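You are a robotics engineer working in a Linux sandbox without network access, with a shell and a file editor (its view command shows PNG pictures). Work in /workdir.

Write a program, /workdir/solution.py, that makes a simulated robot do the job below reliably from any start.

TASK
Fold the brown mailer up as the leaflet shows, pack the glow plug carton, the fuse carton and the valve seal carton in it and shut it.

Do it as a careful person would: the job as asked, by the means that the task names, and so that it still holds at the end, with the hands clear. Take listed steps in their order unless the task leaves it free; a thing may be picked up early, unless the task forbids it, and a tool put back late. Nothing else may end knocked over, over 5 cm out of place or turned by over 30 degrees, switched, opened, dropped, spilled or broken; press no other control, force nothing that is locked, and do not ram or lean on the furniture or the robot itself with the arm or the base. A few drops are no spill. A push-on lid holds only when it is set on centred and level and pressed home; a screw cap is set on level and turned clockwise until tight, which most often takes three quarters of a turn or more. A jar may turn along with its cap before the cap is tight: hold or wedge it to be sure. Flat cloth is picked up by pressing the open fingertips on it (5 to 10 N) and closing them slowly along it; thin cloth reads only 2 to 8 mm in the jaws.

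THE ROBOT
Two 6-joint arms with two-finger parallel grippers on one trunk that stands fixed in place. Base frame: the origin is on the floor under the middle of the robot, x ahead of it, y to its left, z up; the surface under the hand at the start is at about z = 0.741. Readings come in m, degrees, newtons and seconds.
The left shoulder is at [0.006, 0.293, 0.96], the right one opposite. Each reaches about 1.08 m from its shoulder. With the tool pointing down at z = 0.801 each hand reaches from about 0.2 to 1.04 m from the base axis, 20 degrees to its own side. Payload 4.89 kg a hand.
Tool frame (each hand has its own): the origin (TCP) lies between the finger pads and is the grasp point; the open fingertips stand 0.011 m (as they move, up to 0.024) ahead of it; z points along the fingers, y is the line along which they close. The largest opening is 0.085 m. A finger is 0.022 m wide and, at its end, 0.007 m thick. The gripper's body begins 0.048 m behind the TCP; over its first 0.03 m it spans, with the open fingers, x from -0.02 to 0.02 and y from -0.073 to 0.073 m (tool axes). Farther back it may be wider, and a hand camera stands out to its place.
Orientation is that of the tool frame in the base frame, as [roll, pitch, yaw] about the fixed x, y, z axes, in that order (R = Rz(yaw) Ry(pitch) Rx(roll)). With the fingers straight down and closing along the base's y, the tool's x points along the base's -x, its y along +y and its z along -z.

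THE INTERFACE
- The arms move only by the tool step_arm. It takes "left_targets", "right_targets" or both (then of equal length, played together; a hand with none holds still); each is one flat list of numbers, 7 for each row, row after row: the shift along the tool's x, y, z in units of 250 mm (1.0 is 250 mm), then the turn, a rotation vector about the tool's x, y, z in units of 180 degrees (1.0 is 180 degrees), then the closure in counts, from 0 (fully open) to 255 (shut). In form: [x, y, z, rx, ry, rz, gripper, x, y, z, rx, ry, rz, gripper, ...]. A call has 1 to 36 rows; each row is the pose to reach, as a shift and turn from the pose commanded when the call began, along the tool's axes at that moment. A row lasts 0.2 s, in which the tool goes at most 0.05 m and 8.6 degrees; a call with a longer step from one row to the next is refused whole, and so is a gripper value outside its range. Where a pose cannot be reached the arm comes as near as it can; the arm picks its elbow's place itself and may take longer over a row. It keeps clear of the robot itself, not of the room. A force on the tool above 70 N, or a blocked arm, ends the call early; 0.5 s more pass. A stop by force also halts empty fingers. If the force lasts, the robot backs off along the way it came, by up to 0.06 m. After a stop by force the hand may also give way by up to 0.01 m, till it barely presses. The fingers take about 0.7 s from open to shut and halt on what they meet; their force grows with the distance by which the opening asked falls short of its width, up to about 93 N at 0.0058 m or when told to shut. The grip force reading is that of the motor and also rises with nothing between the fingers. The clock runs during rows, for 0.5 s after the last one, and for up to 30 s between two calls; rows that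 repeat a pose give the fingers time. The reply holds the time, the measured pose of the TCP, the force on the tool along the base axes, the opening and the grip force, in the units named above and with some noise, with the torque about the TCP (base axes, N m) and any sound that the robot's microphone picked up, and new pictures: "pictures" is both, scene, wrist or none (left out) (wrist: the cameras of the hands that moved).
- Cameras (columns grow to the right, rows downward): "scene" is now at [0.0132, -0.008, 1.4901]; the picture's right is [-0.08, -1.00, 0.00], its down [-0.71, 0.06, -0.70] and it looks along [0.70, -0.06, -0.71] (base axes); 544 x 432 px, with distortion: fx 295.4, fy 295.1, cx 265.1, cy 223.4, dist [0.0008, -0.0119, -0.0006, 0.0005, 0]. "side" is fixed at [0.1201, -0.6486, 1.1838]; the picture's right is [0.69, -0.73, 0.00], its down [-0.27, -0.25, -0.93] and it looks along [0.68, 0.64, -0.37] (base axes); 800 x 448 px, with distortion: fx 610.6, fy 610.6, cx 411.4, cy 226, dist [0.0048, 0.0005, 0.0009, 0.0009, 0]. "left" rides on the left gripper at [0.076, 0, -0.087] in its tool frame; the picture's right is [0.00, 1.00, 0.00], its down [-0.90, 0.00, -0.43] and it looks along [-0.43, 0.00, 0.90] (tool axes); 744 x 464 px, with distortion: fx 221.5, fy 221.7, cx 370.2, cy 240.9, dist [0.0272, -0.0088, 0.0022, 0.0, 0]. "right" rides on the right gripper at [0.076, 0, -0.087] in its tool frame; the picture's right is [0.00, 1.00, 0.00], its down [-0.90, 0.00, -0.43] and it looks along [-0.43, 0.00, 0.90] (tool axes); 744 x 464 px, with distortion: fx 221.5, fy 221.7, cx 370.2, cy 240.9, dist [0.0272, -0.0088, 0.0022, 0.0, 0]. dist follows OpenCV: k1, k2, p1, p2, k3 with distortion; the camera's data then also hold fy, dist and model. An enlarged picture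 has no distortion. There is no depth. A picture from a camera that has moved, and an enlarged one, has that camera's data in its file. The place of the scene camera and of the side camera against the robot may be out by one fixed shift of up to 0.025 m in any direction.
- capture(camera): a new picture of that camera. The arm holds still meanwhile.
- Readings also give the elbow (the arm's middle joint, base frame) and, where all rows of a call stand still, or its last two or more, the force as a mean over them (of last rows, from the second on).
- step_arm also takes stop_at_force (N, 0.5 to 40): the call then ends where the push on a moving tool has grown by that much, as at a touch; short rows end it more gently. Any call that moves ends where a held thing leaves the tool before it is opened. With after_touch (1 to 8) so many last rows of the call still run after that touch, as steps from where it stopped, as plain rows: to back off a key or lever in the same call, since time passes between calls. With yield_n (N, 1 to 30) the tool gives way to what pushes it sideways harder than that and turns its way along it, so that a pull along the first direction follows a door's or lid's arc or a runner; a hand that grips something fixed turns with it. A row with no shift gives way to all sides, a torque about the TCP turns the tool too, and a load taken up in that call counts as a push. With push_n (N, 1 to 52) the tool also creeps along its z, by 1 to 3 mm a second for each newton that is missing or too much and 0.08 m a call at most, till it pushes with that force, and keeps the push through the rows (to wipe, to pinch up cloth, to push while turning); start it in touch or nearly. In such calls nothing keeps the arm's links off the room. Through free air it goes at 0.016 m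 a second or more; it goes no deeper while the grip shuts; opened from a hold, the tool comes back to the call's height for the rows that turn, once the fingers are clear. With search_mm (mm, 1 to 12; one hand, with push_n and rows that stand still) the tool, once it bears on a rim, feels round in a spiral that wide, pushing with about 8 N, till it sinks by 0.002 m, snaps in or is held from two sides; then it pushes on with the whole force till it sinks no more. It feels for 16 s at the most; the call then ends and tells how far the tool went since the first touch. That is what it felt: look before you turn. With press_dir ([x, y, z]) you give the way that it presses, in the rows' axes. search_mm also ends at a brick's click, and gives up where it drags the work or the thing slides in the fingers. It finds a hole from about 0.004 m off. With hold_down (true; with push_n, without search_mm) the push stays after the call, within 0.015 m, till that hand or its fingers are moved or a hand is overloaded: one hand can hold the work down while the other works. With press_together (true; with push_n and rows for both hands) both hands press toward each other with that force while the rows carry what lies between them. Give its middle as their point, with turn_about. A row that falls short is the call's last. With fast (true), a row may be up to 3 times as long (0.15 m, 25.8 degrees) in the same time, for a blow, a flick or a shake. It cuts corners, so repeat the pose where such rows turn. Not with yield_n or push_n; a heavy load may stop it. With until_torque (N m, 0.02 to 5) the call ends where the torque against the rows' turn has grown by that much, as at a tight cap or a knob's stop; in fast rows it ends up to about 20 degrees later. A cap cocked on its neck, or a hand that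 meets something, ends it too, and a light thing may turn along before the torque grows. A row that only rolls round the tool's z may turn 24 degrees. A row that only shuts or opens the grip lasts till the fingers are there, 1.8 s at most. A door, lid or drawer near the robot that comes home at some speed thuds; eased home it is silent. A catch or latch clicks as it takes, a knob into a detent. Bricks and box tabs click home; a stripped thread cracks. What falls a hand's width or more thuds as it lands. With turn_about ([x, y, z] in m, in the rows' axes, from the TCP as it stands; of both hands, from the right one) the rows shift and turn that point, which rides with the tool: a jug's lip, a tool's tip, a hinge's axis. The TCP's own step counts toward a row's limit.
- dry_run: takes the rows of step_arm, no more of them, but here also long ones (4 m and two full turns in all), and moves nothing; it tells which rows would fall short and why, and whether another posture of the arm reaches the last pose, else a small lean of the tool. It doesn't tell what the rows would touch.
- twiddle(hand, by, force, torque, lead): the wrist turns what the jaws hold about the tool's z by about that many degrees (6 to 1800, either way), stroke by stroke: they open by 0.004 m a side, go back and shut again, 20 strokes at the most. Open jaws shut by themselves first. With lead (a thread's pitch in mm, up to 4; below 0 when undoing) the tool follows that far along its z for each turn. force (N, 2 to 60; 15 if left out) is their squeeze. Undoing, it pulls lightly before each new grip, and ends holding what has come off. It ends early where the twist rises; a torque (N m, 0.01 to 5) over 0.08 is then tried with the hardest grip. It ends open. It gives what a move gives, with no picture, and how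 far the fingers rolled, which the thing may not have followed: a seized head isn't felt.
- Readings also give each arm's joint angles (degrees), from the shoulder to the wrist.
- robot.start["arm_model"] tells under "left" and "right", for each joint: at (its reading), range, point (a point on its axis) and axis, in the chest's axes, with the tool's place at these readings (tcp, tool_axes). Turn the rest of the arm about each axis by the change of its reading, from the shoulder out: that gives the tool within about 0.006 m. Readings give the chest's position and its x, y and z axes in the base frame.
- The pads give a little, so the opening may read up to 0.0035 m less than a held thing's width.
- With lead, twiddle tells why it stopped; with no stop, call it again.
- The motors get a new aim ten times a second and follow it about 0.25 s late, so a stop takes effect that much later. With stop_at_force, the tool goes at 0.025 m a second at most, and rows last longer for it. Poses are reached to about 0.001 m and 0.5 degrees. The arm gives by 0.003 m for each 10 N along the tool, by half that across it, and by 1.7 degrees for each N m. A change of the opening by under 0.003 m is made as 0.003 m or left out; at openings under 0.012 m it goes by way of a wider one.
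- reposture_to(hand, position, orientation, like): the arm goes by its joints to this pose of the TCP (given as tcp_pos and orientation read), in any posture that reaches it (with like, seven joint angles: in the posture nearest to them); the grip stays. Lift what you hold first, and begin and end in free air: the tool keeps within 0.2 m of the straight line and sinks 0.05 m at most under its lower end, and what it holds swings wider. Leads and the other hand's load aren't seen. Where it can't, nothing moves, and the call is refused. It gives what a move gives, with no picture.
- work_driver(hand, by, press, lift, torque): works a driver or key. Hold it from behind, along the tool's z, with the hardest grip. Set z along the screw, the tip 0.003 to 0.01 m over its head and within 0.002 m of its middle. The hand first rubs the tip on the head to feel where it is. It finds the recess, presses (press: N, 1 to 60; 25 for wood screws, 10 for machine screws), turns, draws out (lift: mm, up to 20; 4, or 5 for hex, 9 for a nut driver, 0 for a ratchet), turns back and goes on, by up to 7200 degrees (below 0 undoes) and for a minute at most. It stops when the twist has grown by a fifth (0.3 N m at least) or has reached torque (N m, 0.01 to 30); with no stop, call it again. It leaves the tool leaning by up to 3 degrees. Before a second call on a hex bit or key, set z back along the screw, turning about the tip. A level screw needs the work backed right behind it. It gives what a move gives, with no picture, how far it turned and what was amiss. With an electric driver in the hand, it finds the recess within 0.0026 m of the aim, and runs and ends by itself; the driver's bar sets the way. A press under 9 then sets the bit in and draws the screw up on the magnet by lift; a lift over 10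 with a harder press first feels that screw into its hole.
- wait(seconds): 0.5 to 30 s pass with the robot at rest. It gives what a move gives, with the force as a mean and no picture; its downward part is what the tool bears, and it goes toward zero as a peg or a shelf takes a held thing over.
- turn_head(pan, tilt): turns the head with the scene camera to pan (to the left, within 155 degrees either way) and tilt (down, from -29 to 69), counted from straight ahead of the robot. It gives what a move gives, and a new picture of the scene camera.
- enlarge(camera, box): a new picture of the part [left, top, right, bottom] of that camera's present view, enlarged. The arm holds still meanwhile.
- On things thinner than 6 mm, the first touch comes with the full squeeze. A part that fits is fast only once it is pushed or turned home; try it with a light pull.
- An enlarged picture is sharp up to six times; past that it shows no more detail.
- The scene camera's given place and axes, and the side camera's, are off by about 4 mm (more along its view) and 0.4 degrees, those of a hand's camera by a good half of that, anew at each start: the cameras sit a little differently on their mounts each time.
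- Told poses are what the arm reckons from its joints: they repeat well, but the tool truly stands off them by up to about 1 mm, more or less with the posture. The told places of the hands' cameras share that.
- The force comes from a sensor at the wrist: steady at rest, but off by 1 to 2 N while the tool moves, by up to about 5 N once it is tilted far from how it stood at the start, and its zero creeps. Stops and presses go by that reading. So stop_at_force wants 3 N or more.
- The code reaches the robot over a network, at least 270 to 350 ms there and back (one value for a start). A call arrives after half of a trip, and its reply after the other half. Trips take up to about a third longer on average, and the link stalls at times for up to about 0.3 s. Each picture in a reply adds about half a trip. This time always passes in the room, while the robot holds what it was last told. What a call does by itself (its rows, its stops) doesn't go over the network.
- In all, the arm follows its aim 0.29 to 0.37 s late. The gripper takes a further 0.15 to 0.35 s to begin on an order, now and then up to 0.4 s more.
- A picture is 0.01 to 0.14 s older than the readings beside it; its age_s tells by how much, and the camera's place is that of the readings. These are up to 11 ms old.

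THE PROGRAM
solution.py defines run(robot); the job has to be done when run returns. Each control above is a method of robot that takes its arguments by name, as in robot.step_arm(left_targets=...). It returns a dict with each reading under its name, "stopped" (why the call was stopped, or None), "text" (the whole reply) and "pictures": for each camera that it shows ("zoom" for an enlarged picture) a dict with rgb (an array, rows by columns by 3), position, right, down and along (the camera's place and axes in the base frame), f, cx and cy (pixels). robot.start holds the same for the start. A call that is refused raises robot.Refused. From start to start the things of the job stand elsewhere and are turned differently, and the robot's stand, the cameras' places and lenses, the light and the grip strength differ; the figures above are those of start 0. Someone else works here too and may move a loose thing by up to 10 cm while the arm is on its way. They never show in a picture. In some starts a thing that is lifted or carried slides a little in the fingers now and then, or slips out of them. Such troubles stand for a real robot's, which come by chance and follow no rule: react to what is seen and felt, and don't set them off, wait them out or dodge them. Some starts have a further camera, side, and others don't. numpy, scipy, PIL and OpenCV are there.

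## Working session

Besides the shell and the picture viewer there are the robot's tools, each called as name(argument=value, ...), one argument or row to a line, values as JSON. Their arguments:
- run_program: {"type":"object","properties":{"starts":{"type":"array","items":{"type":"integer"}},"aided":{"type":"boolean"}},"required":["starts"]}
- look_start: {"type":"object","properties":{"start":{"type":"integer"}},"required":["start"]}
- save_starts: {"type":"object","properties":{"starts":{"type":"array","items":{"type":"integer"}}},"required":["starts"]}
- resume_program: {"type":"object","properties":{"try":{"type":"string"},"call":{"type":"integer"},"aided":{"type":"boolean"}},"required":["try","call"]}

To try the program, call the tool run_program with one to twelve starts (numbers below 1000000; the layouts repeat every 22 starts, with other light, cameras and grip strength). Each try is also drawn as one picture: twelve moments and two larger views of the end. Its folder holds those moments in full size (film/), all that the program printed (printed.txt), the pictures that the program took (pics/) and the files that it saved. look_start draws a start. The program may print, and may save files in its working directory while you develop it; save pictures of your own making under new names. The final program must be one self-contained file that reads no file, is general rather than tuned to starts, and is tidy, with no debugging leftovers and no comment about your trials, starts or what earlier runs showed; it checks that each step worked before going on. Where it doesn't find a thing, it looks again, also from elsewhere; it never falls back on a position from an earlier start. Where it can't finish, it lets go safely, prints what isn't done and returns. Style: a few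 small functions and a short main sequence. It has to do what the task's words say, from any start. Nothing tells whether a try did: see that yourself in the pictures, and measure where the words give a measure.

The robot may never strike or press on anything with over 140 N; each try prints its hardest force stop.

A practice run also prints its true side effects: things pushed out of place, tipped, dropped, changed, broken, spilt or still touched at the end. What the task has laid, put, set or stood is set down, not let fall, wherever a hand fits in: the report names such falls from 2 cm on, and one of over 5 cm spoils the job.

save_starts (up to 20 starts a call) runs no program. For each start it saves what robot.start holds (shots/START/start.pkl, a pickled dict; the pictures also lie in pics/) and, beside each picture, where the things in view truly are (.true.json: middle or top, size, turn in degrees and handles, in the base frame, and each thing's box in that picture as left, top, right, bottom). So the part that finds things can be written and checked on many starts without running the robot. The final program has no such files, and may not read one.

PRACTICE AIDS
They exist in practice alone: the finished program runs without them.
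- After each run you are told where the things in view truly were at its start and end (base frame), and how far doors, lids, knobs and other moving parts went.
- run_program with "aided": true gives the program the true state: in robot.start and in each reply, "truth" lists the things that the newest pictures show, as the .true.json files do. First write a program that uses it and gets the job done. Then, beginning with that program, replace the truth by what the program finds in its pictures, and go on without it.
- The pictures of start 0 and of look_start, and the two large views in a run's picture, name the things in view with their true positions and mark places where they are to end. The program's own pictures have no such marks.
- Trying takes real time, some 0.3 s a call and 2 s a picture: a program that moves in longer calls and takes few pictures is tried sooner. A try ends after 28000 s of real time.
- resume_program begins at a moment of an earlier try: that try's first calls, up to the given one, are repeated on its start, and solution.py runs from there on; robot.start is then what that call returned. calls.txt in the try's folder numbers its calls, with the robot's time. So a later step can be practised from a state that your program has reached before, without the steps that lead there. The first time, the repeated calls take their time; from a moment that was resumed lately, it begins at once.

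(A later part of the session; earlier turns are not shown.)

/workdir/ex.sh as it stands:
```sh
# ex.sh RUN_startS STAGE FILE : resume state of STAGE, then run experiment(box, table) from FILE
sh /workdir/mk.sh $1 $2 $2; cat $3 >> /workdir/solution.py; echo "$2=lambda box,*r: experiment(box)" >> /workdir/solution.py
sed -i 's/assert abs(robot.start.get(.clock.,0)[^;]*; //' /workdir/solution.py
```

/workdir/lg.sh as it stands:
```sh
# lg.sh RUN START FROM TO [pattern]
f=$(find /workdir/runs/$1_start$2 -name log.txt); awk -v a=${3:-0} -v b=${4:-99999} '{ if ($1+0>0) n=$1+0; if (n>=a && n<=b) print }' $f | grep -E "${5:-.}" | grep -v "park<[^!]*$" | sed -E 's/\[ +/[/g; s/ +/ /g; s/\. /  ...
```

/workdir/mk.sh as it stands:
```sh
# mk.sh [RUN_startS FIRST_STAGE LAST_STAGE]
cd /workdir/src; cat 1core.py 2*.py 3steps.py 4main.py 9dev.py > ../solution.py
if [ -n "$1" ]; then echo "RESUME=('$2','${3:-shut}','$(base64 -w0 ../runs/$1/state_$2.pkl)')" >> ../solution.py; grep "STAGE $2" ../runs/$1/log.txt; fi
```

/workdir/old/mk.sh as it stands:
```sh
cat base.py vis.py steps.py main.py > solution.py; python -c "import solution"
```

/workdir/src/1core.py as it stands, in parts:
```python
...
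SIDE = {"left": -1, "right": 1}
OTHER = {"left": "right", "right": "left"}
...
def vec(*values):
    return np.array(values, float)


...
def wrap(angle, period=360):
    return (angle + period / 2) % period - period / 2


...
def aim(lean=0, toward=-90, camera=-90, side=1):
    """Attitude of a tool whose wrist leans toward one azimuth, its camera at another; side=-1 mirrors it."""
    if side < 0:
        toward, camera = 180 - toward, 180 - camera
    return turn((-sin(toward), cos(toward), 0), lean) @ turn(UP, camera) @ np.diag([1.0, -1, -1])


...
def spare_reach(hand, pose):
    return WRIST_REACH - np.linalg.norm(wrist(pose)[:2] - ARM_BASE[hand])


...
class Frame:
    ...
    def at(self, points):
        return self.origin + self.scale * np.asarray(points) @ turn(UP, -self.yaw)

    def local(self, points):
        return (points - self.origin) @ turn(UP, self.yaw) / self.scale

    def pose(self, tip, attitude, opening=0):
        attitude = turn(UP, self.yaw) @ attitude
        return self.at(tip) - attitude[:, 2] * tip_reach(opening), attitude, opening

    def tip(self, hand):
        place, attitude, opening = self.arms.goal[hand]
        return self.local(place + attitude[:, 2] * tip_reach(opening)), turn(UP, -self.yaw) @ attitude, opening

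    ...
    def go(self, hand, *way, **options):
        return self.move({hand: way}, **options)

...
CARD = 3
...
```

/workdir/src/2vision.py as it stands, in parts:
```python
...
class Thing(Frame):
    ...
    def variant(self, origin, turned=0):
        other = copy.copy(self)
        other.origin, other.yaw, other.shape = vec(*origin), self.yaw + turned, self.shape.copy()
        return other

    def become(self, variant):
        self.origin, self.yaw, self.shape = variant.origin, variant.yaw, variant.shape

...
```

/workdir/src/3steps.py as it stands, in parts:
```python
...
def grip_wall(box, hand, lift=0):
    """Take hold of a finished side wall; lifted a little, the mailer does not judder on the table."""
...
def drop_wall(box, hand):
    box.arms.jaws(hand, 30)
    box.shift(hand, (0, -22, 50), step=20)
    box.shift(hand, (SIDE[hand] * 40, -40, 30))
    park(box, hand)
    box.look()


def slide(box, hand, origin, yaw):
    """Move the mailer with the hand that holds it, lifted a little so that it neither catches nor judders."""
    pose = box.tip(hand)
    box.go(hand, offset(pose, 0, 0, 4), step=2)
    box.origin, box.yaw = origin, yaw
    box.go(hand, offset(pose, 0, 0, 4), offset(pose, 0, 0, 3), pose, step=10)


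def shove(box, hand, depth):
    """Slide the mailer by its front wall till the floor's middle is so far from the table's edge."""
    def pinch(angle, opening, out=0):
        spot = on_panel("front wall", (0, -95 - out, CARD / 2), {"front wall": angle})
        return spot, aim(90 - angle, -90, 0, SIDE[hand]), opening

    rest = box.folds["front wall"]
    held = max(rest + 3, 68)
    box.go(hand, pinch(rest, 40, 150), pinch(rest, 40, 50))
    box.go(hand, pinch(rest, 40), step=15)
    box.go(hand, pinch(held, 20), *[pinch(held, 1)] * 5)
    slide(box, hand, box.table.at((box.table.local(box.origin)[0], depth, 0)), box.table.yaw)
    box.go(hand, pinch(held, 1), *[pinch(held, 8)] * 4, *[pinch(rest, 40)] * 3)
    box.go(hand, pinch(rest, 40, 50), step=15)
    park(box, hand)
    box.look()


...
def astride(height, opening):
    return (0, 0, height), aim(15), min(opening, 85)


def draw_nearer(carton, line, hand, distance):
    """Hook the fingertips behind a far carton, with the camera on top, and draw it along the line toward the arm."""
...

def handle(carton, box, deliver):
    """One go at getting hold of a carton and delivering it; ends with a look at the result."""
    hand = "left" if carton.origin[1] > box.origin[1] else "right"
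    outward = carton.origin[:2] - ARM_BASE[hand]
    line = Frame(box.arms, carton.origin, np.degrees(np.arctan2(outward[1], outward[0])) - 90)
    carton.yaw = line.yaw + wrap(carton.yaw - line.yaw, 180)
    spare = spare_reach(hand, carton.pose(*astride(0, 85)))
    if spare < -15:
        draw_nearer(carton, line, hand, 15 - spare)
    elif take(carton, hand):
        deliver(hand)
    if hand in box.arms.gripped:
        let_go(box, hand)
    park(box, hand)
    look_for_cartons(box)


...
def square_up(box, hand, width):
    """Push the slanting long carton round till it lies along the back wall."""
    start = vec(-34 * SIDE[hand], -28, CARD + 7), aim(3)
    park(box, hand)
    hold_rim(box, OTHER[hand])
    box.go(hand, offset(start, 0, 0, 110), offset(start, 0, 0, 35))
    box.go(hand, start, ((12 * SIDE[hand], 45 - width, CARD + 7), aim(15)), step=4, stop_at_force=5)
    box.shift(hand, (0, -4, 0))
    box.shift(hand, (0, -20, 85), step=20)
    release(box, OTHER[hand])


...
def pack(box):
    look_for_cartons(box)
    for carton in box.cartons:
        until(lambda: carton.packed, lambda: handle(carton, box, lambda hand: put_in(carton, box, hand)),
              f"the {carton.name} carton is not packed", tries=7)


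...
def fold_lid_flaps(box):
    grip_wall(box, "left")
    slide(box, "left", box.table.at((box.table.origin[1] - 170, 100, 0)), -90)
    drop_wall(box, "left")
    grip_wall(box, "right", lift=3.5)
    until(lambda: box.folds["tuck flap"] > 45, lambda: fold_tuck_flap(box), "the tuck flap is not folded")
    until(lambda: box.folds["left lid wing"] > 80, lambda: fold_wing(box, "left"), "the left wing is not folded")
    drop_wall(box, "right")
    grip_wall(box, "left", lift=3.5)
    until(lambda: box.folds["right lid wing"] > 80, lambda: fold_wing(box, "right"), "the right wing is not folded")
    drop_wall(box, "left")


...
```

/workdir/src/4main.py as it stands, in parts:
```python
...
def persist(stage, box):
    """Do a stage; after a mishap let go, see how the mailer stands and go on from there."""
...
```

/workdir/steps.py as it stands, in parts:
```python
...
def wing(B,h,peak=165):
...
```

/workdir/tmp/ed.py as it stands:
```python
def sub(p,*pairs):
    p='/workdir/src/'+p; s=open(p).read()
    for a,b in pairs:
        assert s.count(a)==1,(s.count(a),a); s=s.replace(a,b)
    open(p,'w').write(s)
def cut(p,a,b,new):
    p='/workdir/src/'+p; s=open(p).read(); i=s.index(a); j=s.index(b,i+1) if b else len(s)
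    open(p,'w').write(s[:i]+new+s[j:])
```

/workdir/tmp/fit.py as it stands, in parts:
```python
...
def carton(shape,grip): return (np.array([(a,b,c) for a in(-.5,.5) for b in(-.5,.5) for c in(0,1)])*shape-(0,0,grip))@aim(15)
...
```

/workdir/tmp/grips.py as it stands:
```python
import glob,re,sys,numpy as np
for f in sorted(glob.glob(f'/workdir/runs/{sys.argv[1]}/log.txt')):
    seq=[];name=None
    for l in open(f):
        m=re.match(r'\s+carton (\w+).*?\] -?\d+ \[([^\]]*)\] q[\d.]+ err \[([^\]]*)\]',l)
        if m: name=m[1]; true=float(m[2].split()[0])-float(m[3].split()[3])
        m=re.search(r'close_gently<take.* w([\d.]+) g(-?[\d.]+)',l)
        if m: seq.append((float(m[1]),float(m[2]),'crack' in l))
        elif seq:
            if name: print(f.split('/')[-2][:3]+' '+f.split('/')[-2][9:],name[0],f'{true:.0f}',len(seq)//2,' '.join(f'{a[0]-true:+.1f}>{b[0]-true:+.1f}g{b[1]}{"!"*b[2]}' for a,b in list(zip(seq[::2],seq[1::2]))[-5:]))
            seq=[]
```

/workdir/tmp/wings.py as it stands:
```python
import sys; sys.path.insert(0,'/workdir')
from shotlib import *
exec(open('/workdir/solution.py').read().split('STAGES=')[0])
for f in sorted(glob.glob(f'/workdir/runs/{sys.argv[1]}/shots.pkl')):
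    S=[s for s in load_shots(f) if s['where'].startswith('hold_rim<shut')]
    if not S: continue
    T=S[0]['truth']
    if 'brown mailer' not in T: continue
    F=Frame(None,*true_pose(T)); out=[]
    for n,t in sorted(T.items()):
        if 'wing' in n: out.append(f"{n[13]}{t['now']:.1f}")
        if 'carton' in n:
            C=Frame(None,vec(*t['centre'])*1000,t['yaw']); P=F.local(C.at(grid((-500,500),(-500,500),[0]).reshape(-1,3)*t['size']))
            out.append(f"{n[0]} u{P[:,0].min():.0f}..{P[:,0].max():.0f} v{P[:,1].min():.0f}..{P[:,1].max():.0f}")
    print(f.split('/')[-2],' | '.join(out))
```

```bash
cd /workdir && cat > tmp/e1.py <<'EOF'
import sys; sys.path.insert(0,'tmp')
from ed import *
sub('3steps.py',
('''def shove(box, hand, depth):''','''def move_mailer(box, hand, origin, yaw):
    grip_wall(box, hand)
    slide(box, hand, origin, yaw)
    drop_wall(box, hand)


def shove(box, hand, depth):'''),
('''    grip_wall(box, "left")
    slide(box, "left", box.table.at((box.table.origin[1] - 170, 100, 0)), -90)
    drop_wall(box, "left")
''','''    move_mailer(box, "left", box.table.at((box.table.origin[1] - 170, 100, 0)), -90)
'''),
('''def handle(carton, box, deliver):''','''def crowding(carton, box, hand):
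    """How far the knuckles or the camera of a hand astride the carton would reach past the tip of the lid's wing."""
    across = SIDE[hand] * box.local(carton.at([(0, -15, 0), (0, -100, 0)]))[:, 0]
    return max(0, *(150 + vec(80, 38) - across)) if box.locked else 0


def handle(carton, box, deliver):'''),
('''    carton.yaw = line.yaw + wrap(carton.yaw - line.yaw, 180)
    spare = spare_reach(hand, carton.pose(*astride(0, 85)))
    if spare < -15:
        draw_nearer(carton, line, hand, 15 - spare)
''','''    carton.become(min((carton.variant(carton.origin, turned) for turned in (0, 180)),
                      key=lambda grip: abs(wrap(grip.yaw - line.yaw)) + min(crowding(grip, box, hand), 70)))
    spare, overlap = spare_reach(hand, carton.pose(*astride(0, 85))), crowding(carton, box, hand)
    if overlap:
        move_mailer(box, OTHER[hand], box.at((-SIDE[hand] * (overlap + 12), 0, 0)), box.yaw)
    elif spare < -15:
        draw_nearer(carton, line, hand, 15 - spare)
'''),
('''    box.go(hand, start, ((12 * SIDE[hand], 45 - width, CARD + 7), aim(15)), step=4, stop_at_force=5)
''','''    box.go(hand, start, step=4, stop_at_force=5)
    for _ in range(3):
        if box.tip(hand)[0][1] < 37 - width:
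            box.go(hand, ((12 * SIDE[hand], 45 - width, CARD + 7), aim(15)), step=4, stop_at_force=5)
'''),
('''carton is not packed", tries=7)''','''carton is not packed", tries=9)'''))
EOF
python3 tmp/e1.py; python3 tmp/wings.py '095*'; python3 tmp/grips.py '095*' | awk '{print $2,$3,$4,$5,$(NF-2),$(NF-1),$NF}' | column -c 200; sh mk.sh 095_start300001 pack
```

```text
095_start160039 l96.0 | r96.0 | f u2..70 v-23..22 | g u-66..39 v23..54 | v u-70..-16 v-44..23
095_start22008 l95.1 | r95.6 | f u-1..75 v-27..22 | g u-63..40 v26..56 | v u-72..-20 v-38..25
095_start300002 l94.7 | r95.5 | f u3..75 v-23..23 | g u-64..42 v23..55 | v u-68..-15 v-43..23
095_start300003 l95.9 | r95.1 | f u6..74 v-21..25 | g u-68..38 v25..55 | v u-68..-14 v-42..25
095_start300004 l94.8 | r96.0 | f u2..70 v-22..22 | g u-70..42 v21..54 | v u-68..-22 v-35..22
095_start300005 l95.3 | r96.2 | f u3..71 v-26..20 | g u-64..46 v23..55 | v u-70..-16 v-42..23
095_start300006 l96.0 | r95.8 | f u7..75 v-28..18 | g u-39..67 v-39..55 | v u-78..-24 v-39..25
095_start300007 l95.0 | r96.2 | f u5..76 v-23..23 | g u-68..36 v25..55 | v u-67..-15 v-39..25
095_start300008 l95.7 | r96.0 | f u-6..70 v-24..24 | g u-66..42 v23..54 | v u-69..-15 v-44..23
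095_start300009 l95.6 | r95.5 | f u-1..74 v-26..22 | g u-70..42 v23..55 | v u-70..-22 v-37..23
095_start436101 l95.1 | r96.0 | f u0..76 v-26..23 | g u-70..43 v21..54 | v u-67..-19 v-39..22
221 ==== STAGE pack
308 ==== STAGE pack
349 ==== STAGE packbash: column: command not found
```

resume_program(
  try="095_start300001",
  call=221,
  aided=true,
)

```text
start 300001: the program ran to its end; ended at 987 s after 252 calls; force stops 0; side effects: none; picture: runs/096_start300001/film.png
truly, at the start (base frame, m): brown mailer middle [0.763, 0.03, 0.745], turned -69.0 degrees; glow plug carton middle [0.782, 0.334, 0.753], turned -111.0 degrees; brown mailer inside top [0.767, 0.032, 0.747], turned -69.0 degrees; fuse carton middle [0.778, -0.27, 0.751], turned 5.0 degrees; valve seal carton middle [0.893, -0.313, 0.752], turned 113.0 degrees; brown mailer right front ear middle [0.722, -0.114, 0.745], turned to -0.0 degrees (shut 90.0, open 0.0); brown mailer left inner wall middle [0.69, 0.225, 0.745], turned to 0.0 degrees (shut 90.0, open 0.0); brown mailer left wall top middle [0.703, 0.19, 0.745], turned to 0.0 degrees (shut 90.0, open 0.0); brown mailer front wall middle [0.679, -0.002, 0.745], turned to 0.0 degrees (shut 90.0, open 0.0); brown mailer left outer wall middle [0.716, 0.155, 0.745], turned to -0.0 degrees (shut 90.0, open 0.0); brown mailer left front ear middle [0.637, 0.111, 0.745], turned to -0.0 degrees (shut 90.0, open 0.0); brown mailer right wall top middle [0.824, -0.129, 0.745], turned to 0.0 degrees (shut 90.0, open 0.0); brown mailer right inner wall middle [0.837, -0.164, 0.745], turned to 0.0 degrees (shut 90.0, open 0.0); brown mailer right outer wall middle [0.811, -0.094, 0.745], turned to -0.0 degrees (shut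 90.0, open 0.0); brown mailer left back ear middle [0.805, 0.175, 0.745], turned to 0.0 degrees (shut 90.0, open 0.0); brown mailer left lid wing middle [0.892, 0.2, 0.745], turned to 0.0 degrees (shut 90.0, open 0.0)
truly, at the end (base frame, m): brown mailer middle [0.679, 0.178, 0.745], turned -91.0 degrees; glow plug carton middle [0.718, 0.191, 0.756], turned -91.0 degrees; brown mailer inside top [0.683, 0.178, 0.747], turned -91.0 degrees; fuse carton middle [0.677, 0.14, 0.754], turned -90.0 degrees; valve seal carton middle [0.671, 0.222, 0.755], turned 180.0 degrees; brown mailer left wall top middle [0.681, 0.273, 0.814], turned to 91.1 degrees (shut 90.0, open 0.0); brown mailer right wall top middle [0.678, 0.082, 0.814], turned to 91.1 degrees (shut 90.0, open 0.0); brown mailer left front ear middle [0.649, 0.273, 0.779], turned to 89.5 degrees (shut 90.0, open 0.0); brown mailer left outer wall middle [0.681, 0.276, 0.78], turned to 89.6 degrees (shut 90.0, open 0.0); brown mailer right front ear middle [0.647, 0.083, 0.779], turned to 89.5 degrees (shut 90.0, open 0.0); brown mailer right outer wall middle [0.678, 0.079, 0.78], turned to 89.6 degrees (shut 90.0, open 0.0); brown mailer left inner wall middle [0.681, 0.269, 0.78], turned to 88.3 degrees (shut 90.0, open 0.0); brown mailer left lid wing middle [0.682, 0.262, 0.787], turned to 95.8 degrees (shut 90.0, open 0.0); brown mailer right inner wall middle [0.678, 0.086, 0.78], turned to 88.3 degrees (shut 90.0, open 0.0); brown mailer right lid wing middle [0.68, 0.093, 0.787], turned to 96.5 degrees (shut 90.0, open 0.0); brown mailer left back ear middle [0.711, 0.272, 0.778], turned to 89.5 degrees (shut 90.0, open 0.0)
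truly, parts that move: brown mailer right front ear turns from 90 (shut) to 0 (open) degrees: -0 at the start, -0 to 147.9 on the way, 89.5 at the end; brown mailer left inner wall turns from 90 (shut) to 0 (open) degrees: 0 at the start, 0 to 108.2 on the way, 88.3 at the end; brown mailer left wall top turns from 90 (shut) to 0 (open) degrees: 0 at the start, 0 to 94.5 on the way, 91.1 at the end; brown mailer front wall turns from 90 (shut) to 0 (open) degrees: 0 at the start, -3.8 to 125.4 on the way, 89.3 at the end; brown mailer left outer wall turns from 90 (shut) to 0 (open) degrees: -0 at the start, -0 to 90.3 on the way, 89.6 at the end; brown mailer left front ear turns from 90 (shut) to 0 (open) degrees: -0 at the start, -0 to 148.2 on the way, 89.5 at the end; brown mailer right wall top turns from 90 (shut) to 0 (open) degrees: 0 at the start, 0 to 94.6 on the way, 91.1 at the end; brown mailer right inner wall turns from 90 (shut) to 0 (open) degrees: 0 at the start, 0 to 109.5 on the way, 88.3 at the end
shut 473 [1.2 0.8 0.6] tf=83
```

```bash
cd /workdir && sh lg.sh 096 300001 221 320 . 150 | grep -v -E "close_gently|carton (fuse|valve)|look_for_cartons<handle \|" | head -48; python3 tmp/grips.py '09[56]*' | awk '{printf "%s %s n%s %s | ", $3,$4,$5,$NF} NR%5==0{print ""}'
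```

```text
221 ==== STAGE pack
222 488s look_for_cartons<pack | l [-172.7 -114.7 328.5] F[-1 0 0] w85.3 g0.1 | r [227.6 -137.2 328.8] F[-1 0 -1] w85.3 g0.1
225 LOOK look_for_cartons<pack q0.54 moved [0.2 0.3] 0.1 err [0.7 -0.7 -0.3]
 carton glow plug [-293 113] 65 [32.2 112.4 18.8] q0.62 err [0.9 1.8 -0.3 0.2 -1.6 -0.2]
226 495s take<handle | l [-294.1 113.3 60.3] F[-1 2 0] w85.3 g0.1
 carton glow plug [-279 140] 64 [31.5 105.7 18.2] q0.30 err [0.4 -67.6 0.3 -0.5 -8.3 -0.8]
232 LOOK look_for_cartons<handle q0.54 moved [0.1 0.4] -0.1 err [0.8 -0.3 -0.4]
 carton glow plug [-218 110] 64 [32.1 113.2 18.8] q0.59 err [0.4 0.9 0.3 0.1 -0.8 -0.2]
233 510s take<handle | l [-217.8 109.1 60.4] F[0 0 0] w85.3 g0.0
 carton glow plug [-219 111] 244 [32 112.9 18.4] q0.83 err [-0.1 0.5 0.3 0 -1.1 -0.6]
235 512s take<handle | l [-218.7 109.7 28.6] F[0 1 0] w52.1 g0.0
236 514s take<handle | l [-218.8 109.6 7 ] F[-1 1 1] w52.1 g0.0
237 517s take<handle | l [-218.3 110.2 5.8] F[0 1 0] w37.2 g0.0
254 551s take<handle | l [-218 110.4 35.3] F[0 0 -1] w32.5 g2.4
256 556s carry<put_in | l [-240 -20.7 36 ] F[0 1 -1] w32.5 g2.3
259 LOOK put_in<handle q0.41 moved [-0.3 -0.5] 0.1 err [0.5 -0.8 -0.2]
260 560s carry<put_in | l [-240 -20.3 98.4] F[0 1 -1] w32.5 g2.1
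261 562s carry<put_in | l [16.7 -16.8 98.2] F[0 1 -1] w32.5 g2.2
262 565s carry<set_down | l [16.5 2 37.5] F[0 0 -1] w32.5 g1.9
263 567s set_down<put_in | l [16.8 2.2 13.9] F[0 0 -1] w32.5 g2.5
264 569s set_down<put_in | l [16.8 2.2 14 ] F[0 1 -1] w32.5 g2.0
265 570s set_down<put_in | l [16.9 2.4 8.8] F[1 0 1] w32.5 g3.1
266 572s set_down<put_in | l [16.7 2.2 8.4] F[1 0 0] w38.4 g0.2
267 574s set_down<put_in | l [-5.5 -6.9 89.7] F[0 -1 -1] w38.4 g0.0
269 580s hold_rim<square_up | r [164.2 20.1 122.8] F[1 3 2]
270 582s press<hold_rim | r [93.7 19.2 90.5] F[1 4 2]
271 584s press<hold_rim | r [93.1 19.3 75.7] F[1 3 8]
272 585s bear<press | r [93.3 19.3 74.7] F[1 1 15]
273 586s bear<press | r [93.3 19.4 74.4] F[1 0 21]
276 LOOK hold_rim<square_up q0.53 moved [0.2 -0.1] -0.1 err [0.6 -0.8 0.2]
 inside g[15 1 12.5] y41 t0
277 592s square_up<put_in | l [33.9 -27.5 46.3] F[0 1 1] | r [93.1 19.8 74.3] F[1 -1 22]
278 595s square_up<put_in | l [34.1 -27.6 11 ] F[0 0 1] | r [93.2 19.9 74.3] F[1 0 22]
279 599s square_up<put_in | l [-12 12.9 10.7] F[0 -1 0] | r [93.3 20 74.3] F[1 0 21]
280 600s square_up<put_in | l [-12 9.1 10.7] F[0 -1 0] | r [93.1 20.1 74.4] F[1 0 22]
281 602s square_up<put_in | l [-12.2 -10.4 95.7] F[0 0 -1] | r [93.1 20.1 74.4] F[1 0 22]
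282 604s release<square_up | r [93.2 19.8 96.5] F[1 4 2]
288 LOOK look_for_cartons<handle q0.55 moved [-0 0.8] -0.1 err [0.6 -0.1 0.1]
 inside g[-14 39 12.5] y0 t0
 carton glow plug area in box 827
289 620s take<handle | r [310.8 75.9 60 ] F[1 1 1] w85.3 g0.1
291 622s take<handle | r [310.5 76.2 26.1] F[1 1 1] w85.3 g0.0
292 624s take<handle | r [310.6 76.3 7.1] F[1 1 1] w85.3 g0.1
293 631s take<handle | r [310.6 76 5.7] F[0 1 0] w70.4 g0.0
310 665s take<handle | r [310.1 76.8 34.2] F[1 1 0] w64.8 g1.7
312 671s carry<put_in | r [241 -20.1 35.9] F[-1 0 0] w64.8 g1.9
315 LOOK put_in<handle q0.49 moved [0.4 -0.5] 0.0 err [1.1 -0.6 -0.1]
 inside g[-14 39 12.5] y-0 t0
v 54 n6 +1.5>-0.8g2.0 | g 30 n8 +1.5>-0.5g2.9 | f 68 n11 +2.0>-0.5g2.2 | v 54 n6 +1.5>-0.5g2.3 | g 29 n8 +2.4>-0.3g2.6 | 
f 75 n5 +2.2>+0.2g2.3 | v 51 n7 +2.1>+0.2g2.8 | g 32 n8 +2.4>+0.5g1.9 | g 32 n6 +2.4>+0.5g2.3 | g 32 n6 +2.4>+0.5g2.3 | 
f 71 n10 +1.5>-1.1g2.3 | g 31 n7 +1.3>-1.0g3.6 | f 71 n8 +1.9>-1.1g2.2 | v 53 n11 +1.8>-0.3g3.7 | v 54 n6 +2.1>+0.0g2.9 | 
g 30 n7 +1.9>+0.0g2.9 | f 68 n9 +2.3>+0.5g2.3 | v 54 n10 +2.5>+0.0g2.4 | g 32 n9 +1.7>-0.3g3.4 | g 32 n5 +2.3>-0.3g2.0 | 
f 67 n13 +1.0>-1.0g2.8 | v 46 n7 +1.9>-0.5g3.1 | f 68 n16 +1.4>-0.9g3.2 | v 53 n6 +2.0>-0.7g2.1 | g 32 n5 +1.9>-0.4g2.3 | 
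f 68 n11 +1.0>-0.9g4.4 | v 53 n8 +1.2>-1.1g3.6 | g 32 n9 +1.6>-0.8g2.5 | g 32 n8 +1.3>-0.5g3.6 | f 66 n9 +2.4>-0.1g2.2 | 
v 50 n10 +1.7>-0.8g2.7 | g 30 n4 +2.8>+0.0g2.7 | f 71 n8 +1.8>-0.7g5.0 | v 52 n7 +1.5>-0.5g4.5 | g 31 n7 +1.8>-0.2g4.5 | 
g 31 n6 +2.2>-0.2g3.1 | f 75 n8 +1.8>-0.6g2.4 | v 53 n5 +2.2>+0.2g5.2 | g 32 n7 +1.5>-0.5g5.8 | g 32 n7 +2.0>+0.0g3.5 | 
f 75 n9 +1.5>-1.0g2.5 | v 48 n10 +2.5>+0.0g3.6 | g 32 n6 +2.3>-0.1g2.2 | g 32 n7 +2.1>-0.1g2.8 | f 75 n7 +1.8>-0.6g2.6 | 
v 48 n8 +2.4>+0.0g2.8 | g 32 n8 +2.4>+0.5g2.5 | f 65 n8 +1.7>-0.2g1.4 | v 49 n8 +2.5>+0.3g2.0 | 
```

```bash
cd /workdir && cat > tmp/x3.py <<'EOF'

real_pack=pack
def experiment(box):
    move_mailer(box,'right', box.at((150,0,0)), box.yaw)
    for st in (real_pack,fold_lid_flaps,shut): persist(st,box)
EOF
sh ex.sh 095_start300001 pack tmp/x3.py
```

```text
221 ==== STAGE pack
308 ==== STAGE pack
349 ==== STAGE pack
```

resume_program(
  try="095_start300001",
  call=221,
  aided=true,
)

```text
start 300001: the program ran to its end; ended at 1063 s after 300 calls; force stops 0; side effects: none; picture: runs/097_start300001/film.png
truly, at the start (base frame, m): brown mailer middle [0.763, 0.03, 0.745], turned -69.0 degrees; glow plug carton middle [0.782, 0.334, 0.753], turned -111.0 degrees; brown mailer inside top [0.767, 0.032, 0.747], turned -69.0 degrees; fuse carton middle [0.778, -0.27, 0.751], turned 5.0 degrees; valve seal carton middle [0.893, -0.313, 0.752], turned 113.0 degrees; brown mailer right front ear middle [0.722, -0.114, 0.745], turned to -0.0 degrees (shut 90.0, open 0.0); brown mailer left inner wall middle [0.69, 0.225, 0.745], turned to 0.0 degrees (shut 90.0, open 0.0); brown mailer left wall top middle [0.703, 0.19, 0.745], turned to 0.0 degrees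 (shut 90.0, open 0.0); brown mailer front wall middle [0.679, -0.002, 0.745], turned to 0.0 degrees (shut 90.0, open 0.0); brown mailer left outer wall middle [0.716, 0.155, 0.745], turned to -0.0 degrees (shut 90.0, open 0.0); brown mailer left front ear middle [0.637, 0.111, 0.745], turned to -0.0 degrees (shut 90.0, open 0.0); brown mailer right wall top middle [0.824, -0.129, 0.745], turned to 0.0 degrees (shut 90.0, open 0.0); brown mailer right inner wall middle [0.837, -0.164, 0.745], turned to 0.0 degrees (shut 90.0, open 0.0); brown mailer right outer wall middle [0.811, -0.094, 0.745], turned to -0.0 degrees (shut 90.0, open 0.0); brown mailer left back ear middle [0.805, 0.175, 0.745], turned to 0.0 degrees (shut 90.0, open 0.0); brown mailer left lid wing middle [0.892, 0.2, 0.745], turned to 0.0 degrees (shut 90.0, open 0.0)
truly, at the end (base frame, m): brown mailer middle [0.68, 0.178, 0.745], turned -90.0 degrees; glow plug carton middle [0.718, 0.189, 0.756], turned 90.0 degrees; brown mailer inside top [0.684, 0.178, 0.747], turned -90.0 degrees; fuse carton middle [0.677, 0.141, 0.754], turned -91.0 degrees; brown mailer left wall top middle [0.68, 0.273, 0.815], turned to 88.3 degrees (shut 90.0, open 0.0); brown mailer right wall top middle [0.679, 0.082, 0.814], turned to 89.8 degrees (shut 90.0, open 0.0); brown mailer left front ear middle [0.649, 0.273, 0.779], turned to 89.5 degrees (shut 90.0, open 0.0); brown mailer left outer wall middle [0.68, 0.276, 0.78], turned to 89.6 degrees (shut 90.0, open 0.0); brown mailer right front ear middle [0.647, 0.083, 0.779], turned to 89.5 degrees (shut 90.0, open 0.0); brown mailer right outer wall middle [0.679, 0.079, 0.78], turned to 89.6 degrees (shut 90.0, open 0.0); brown mailer left inner wall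 middle [0.68, 0.269, 0.781], turned to 91.1 degrees (shut 90.0, open 0.0); brown mailer left lid wing middle [0.682, 0.262, 0.787], turned to 96.3 degrees (shut 90.0, open 0.0); brown mailer right inner wall middle [0.679, 0.086, 0.78], turned to 89.6 degrees (shut 90.0, open 0.0); brown mailer right lid wing middle [0.681, 0.093, 0.787], turned to 95.7 degrees (shut 90.0, open 0.0); brown mailer right back ear middle [0.71, 0.082, 0.778], turned to 89.5 degrees (shut 90.0, open 0.0); brown mailer lid middle [0.68, 0.178, 0.812], turned to 91.4 degrees (shut 90.0, open 0.0)
truly, parts that move: brown mailer right front ear turns from 90 (shut) to 0 (open) degrees: -0 at the start, -0 to 90 on the way, 89.5 at the end; brown mailer left inner wall turns from 90 (shut) to 0 (open) degrees: 0 at the start, 0 to 91.1 on the way, 91.1 at the end; brown mailer left wall top turns from 90 (shut) to 0 (open) degrees: 0 at the start, 0 to 93.5 on the way, 88.3 at the end; brown mailer front wall turns from 90 (shut) to 0 (open) degrees: 0 at the start, 0 to 89.6 on the way, 89.3 at the end; brown mailer left outer wall turns from 90 (shut) to 0 (open) degrees: -0 at the start, -0 to 89.8 on the way, 89.6 at the end; brown mailer left front ear turns from 90 (shut) to 0 (open) degrees: -0 at the start, -0 to 89.5 on the way, 89.5 at the end; brown mailer right wall top turns from 90 (shut) to 0 (open) degrees: 0 at the start, 0 to 92.3 on the way, 89.8 at the end; brown mailer right inner wall turns from 90 (shut) to 0 (open) degrees: 0 at the start, 0 to 89.6 on the way, 89.6 at the end
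shut 521 [1.6 1.3 0.7] l=104
```

```bash
cd /workdir && sh lg.sh 097 300001 221 999 "carton [gfv].*\[|slide|inside|!!|STAGE|felt" 170 | uniq | head -60
```

```text
229 497s slide<move_mailer | r [95.9 -19.3 46.4] F[-2 0 -1] w9.6 g27.7
230 502s slide<move_mailer | r [95.7 -19.3 43.9] F[-1 0 1] w9.6 g27.6
237 ==== STAGE pack
 carton glow plug [-443 114] 66 [32.3 112.4 18.8] q0.62 err [0.7 1.6 -0.1 0.3 -1.6 -0.2]
 carton fuse [160 78] -90 [66.8 43.8 15.6] q0.51 err [1 -0.5 -1.9 1.8 1.8 0.6]
 carton valve seal [209 187] -69 [47.9 61.3 16.9] q0.28 err [-1.8 0.7 1.1 -1.1 0.3 0.9]
 carton glow plug [-429 141] 65 [31.6 105.7 18.2] q0.29 err [-0.1 -67.9 0.9 -0.4 -8.3 -0.8]
 carton glow plug [-367 111] 64 [32.1 112.5 18.8] q0.61 err [0.4 0.9 0.4 0.1 -1.5 -0.2]
 carton fuse [160 77] -90 [66.4 43.4 15.4] q0.50 err [0.2 -0.5 -1.5 1.4 1.4 0.4]
 carton valve seal [210 188] -69 [47.7 61 16.8] q0.28 err [-1.9 0 0.7 -1.3 -0 0.8]
 carton glow plug [-369 111] 64 [31.8 112.4 18.4] q0.77 err [0.1 -0.4 0.1 -0.2 -1.6 -0.6]
279 595s set_down<put_in | l [15.4 3.8 8.7] F[0 -1 0] w32.5 g1.8 !! STOP stopped in row 2 (left hand): the force on the tool changed by ASKED; the commanded pose now lies
 inside g[15 3 12.5] y41 t0
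 inside g[-13 39 12.5] y-0 t0
 carton fuse [160 77] -91 [66.5 43.6 15.6] q0.50 err [-0.1 -0.2 -2.5 1.5 1.6 0.6]
 carton valve seal [209 187] -69 [47.8 60.9 16.9] q0.28 err [-2.1 0.7 1.5 -1.2 -0.1 0.9]
 inside g[-13 39 12.5] y-0 t0
310 654s slide<move_mailer | l [-95.8 -21 46.4] F[1 -1 -1] w9.6 g26.8
311 656s slide<move_mailer | l [-95.4 -21 44.8] F[1 0 1] w9.6 g26.3
 inside g[-13 39 12.5] y-0 t0
 carton fuse [227 76] 92 [64.5 42.4 15.5] q0.65 err [0.5 0.9 -0.2 -0.5 0.4 0.5]
 carton valve seal [275 187] -69 [47.7 61.7 17 ] q0.35 err [-2.2 0.8 1.3 -1.3 0.7 1 ]
 carton fuse [227 77] 92 [64.7 41.4 15.3] q0.70 err [-0.3 0.9 0.3 -0.3 -0.6 0.3]
 inside g[-13 39 12.5] y-0 t0
 inside g[-13 39 12.5] y-0 t0 f[37 -1 10.5] y-0 t0
 carton valve seal [276 187] -69 [47.7 62.1 16.9] q0.35 err [-1.7 0.5 1.4 -1.3 1.1 0.9]
 inside g[-13 39 12.5] y0 t0 f[37 -2 10.5] y0 t0
369 764s slide<move_mailer | l [-97 -18.6 44.1] F[1 -1 -2] w9.6 g27.9
370 765s slide<move_mailer | l [-96.8 -18.5 42.4] F[0 -2 4] w9.6 g27.9
 inside g[-12 40 12.5] y0 t0 f[37 -2 10.5] y-1 t0
 carton valve seal [293 188] -68 [48.7 61.4 16.8] q0.40 err [-2.1 1 1.7 -0.3 0.4 0.8]
 carton valve seal [293 189] -70 [49.1 60.4 16.7] q0.69 err [-1.2 0 -0 0.1 -0.6 0.7]
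 inside g[-12 40 12.5] y0 t0 f[37 -2 10.5] y-1 t0
 inside g[-13 38 12.5] y-0 t0 f[37 -2 10.5] y-0 t0 v[-44 -9 11.5] y-89 t0
416 ==== STAGE fold_lid_flaps
 inside g[-13 39 12.5] y-0 t0 f[37 -2 10.5] y-0 t0 v[-45 -9 11.5] y-89 t0
424 862s slide<move_mailer | l [-97.2 -17.8 45.4] F[0 0 -2] w9.6 g28.0
425 868s slide<move_mailer | l [-96.7 -18.5 46.7] F[1 -2 8] w9.6 g27.6
 inside g[-11 39 12.5] y0 t0 f[37 -3 10.5] y-1 t0 v[-45 -9 11.5] y-89 t0
 inside g[-11 39 12.5] y0 t1 f[37 -2 11.5] y-1 t1 v[-45 -8 10.5] y-89 t1
 inside g[-12 39 11.5] y0 t1 f[37 -3 10.5] y-1 t1 v[-45 -8 10.5] y-89 t1
 inside g[-11 39 11.5] y0 t1 f[38 -3 11.5] y-1 t1 v[-44 -9 10.5] y-89 t1
 inside g[-11 39 12.5] y0 t0 f[37 -3 10.5] y-1 t0 v[-45 -8 11.5] y-89 t0
 inside g[-11 39 12.5] y0 t0 f[37 -3 10.5] y-1 t0 v[-45 -9 11.5] y-90 t0
 inside g[-11 38 12.5] y0 t0 f[37 -3 10.5] y-1 t0 v[-45 -9 11.5] y-90 t0
491 ==== STAGE shut
 inside g[-11 38 12.5] y0 t0 f[37 -3 10.5] y-1 t0 v[-45 -9 11.5] y-90 t0
 inside g[-11 38 12.5] y0 t0 f[38 -3 10.5] y-1 t0 v[-44 -9 11.5] y-90 t0
 inside g[-11 38 12.5] y0 t0 f[37 -3 10.5] y-1 t0 v[-44 -9 11.5] y-90 t0
517 1056s feel<feel | l [-0.6 -40.2 70.7] F[0 1 2] !! STOP stopped in row 12 (left hand): the force on the tool changed by ASKED; the commanded pose now lies on the row's
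 felt height 67.5
```

```bash
cd /workdir && cp -r src old/src_097 && sh mk.sh && wc -l solution.py src/* && cat mk.sh fin.sh
```

```text
  1557 solution.py
   265 src/1core.py
   421 src/2vision.py
   705 src/3steps.py
    54 src/4main.py
   112 src/9dev.py
  3114 total
# mk.sh [RUN_startS FIRST_STAGE LAST_STAGE]
cd /workdir/src; cat 1core.py 2*.py 3steps.py 4main.py 9dev.py > ../solution.py
if [ -n "$1" ]; then echo "RESUME=('$2','${3:-shut}','$(base64 -w0 ../runs/$1/state_$2.pkl)')" >> ../solution.py; grep "STAGE $2" ../runs/$1/log.txt; fi
cd /workdir/src; cat 1core.py 2vision.py 3steps.py 4main.py > ../solution.py
```

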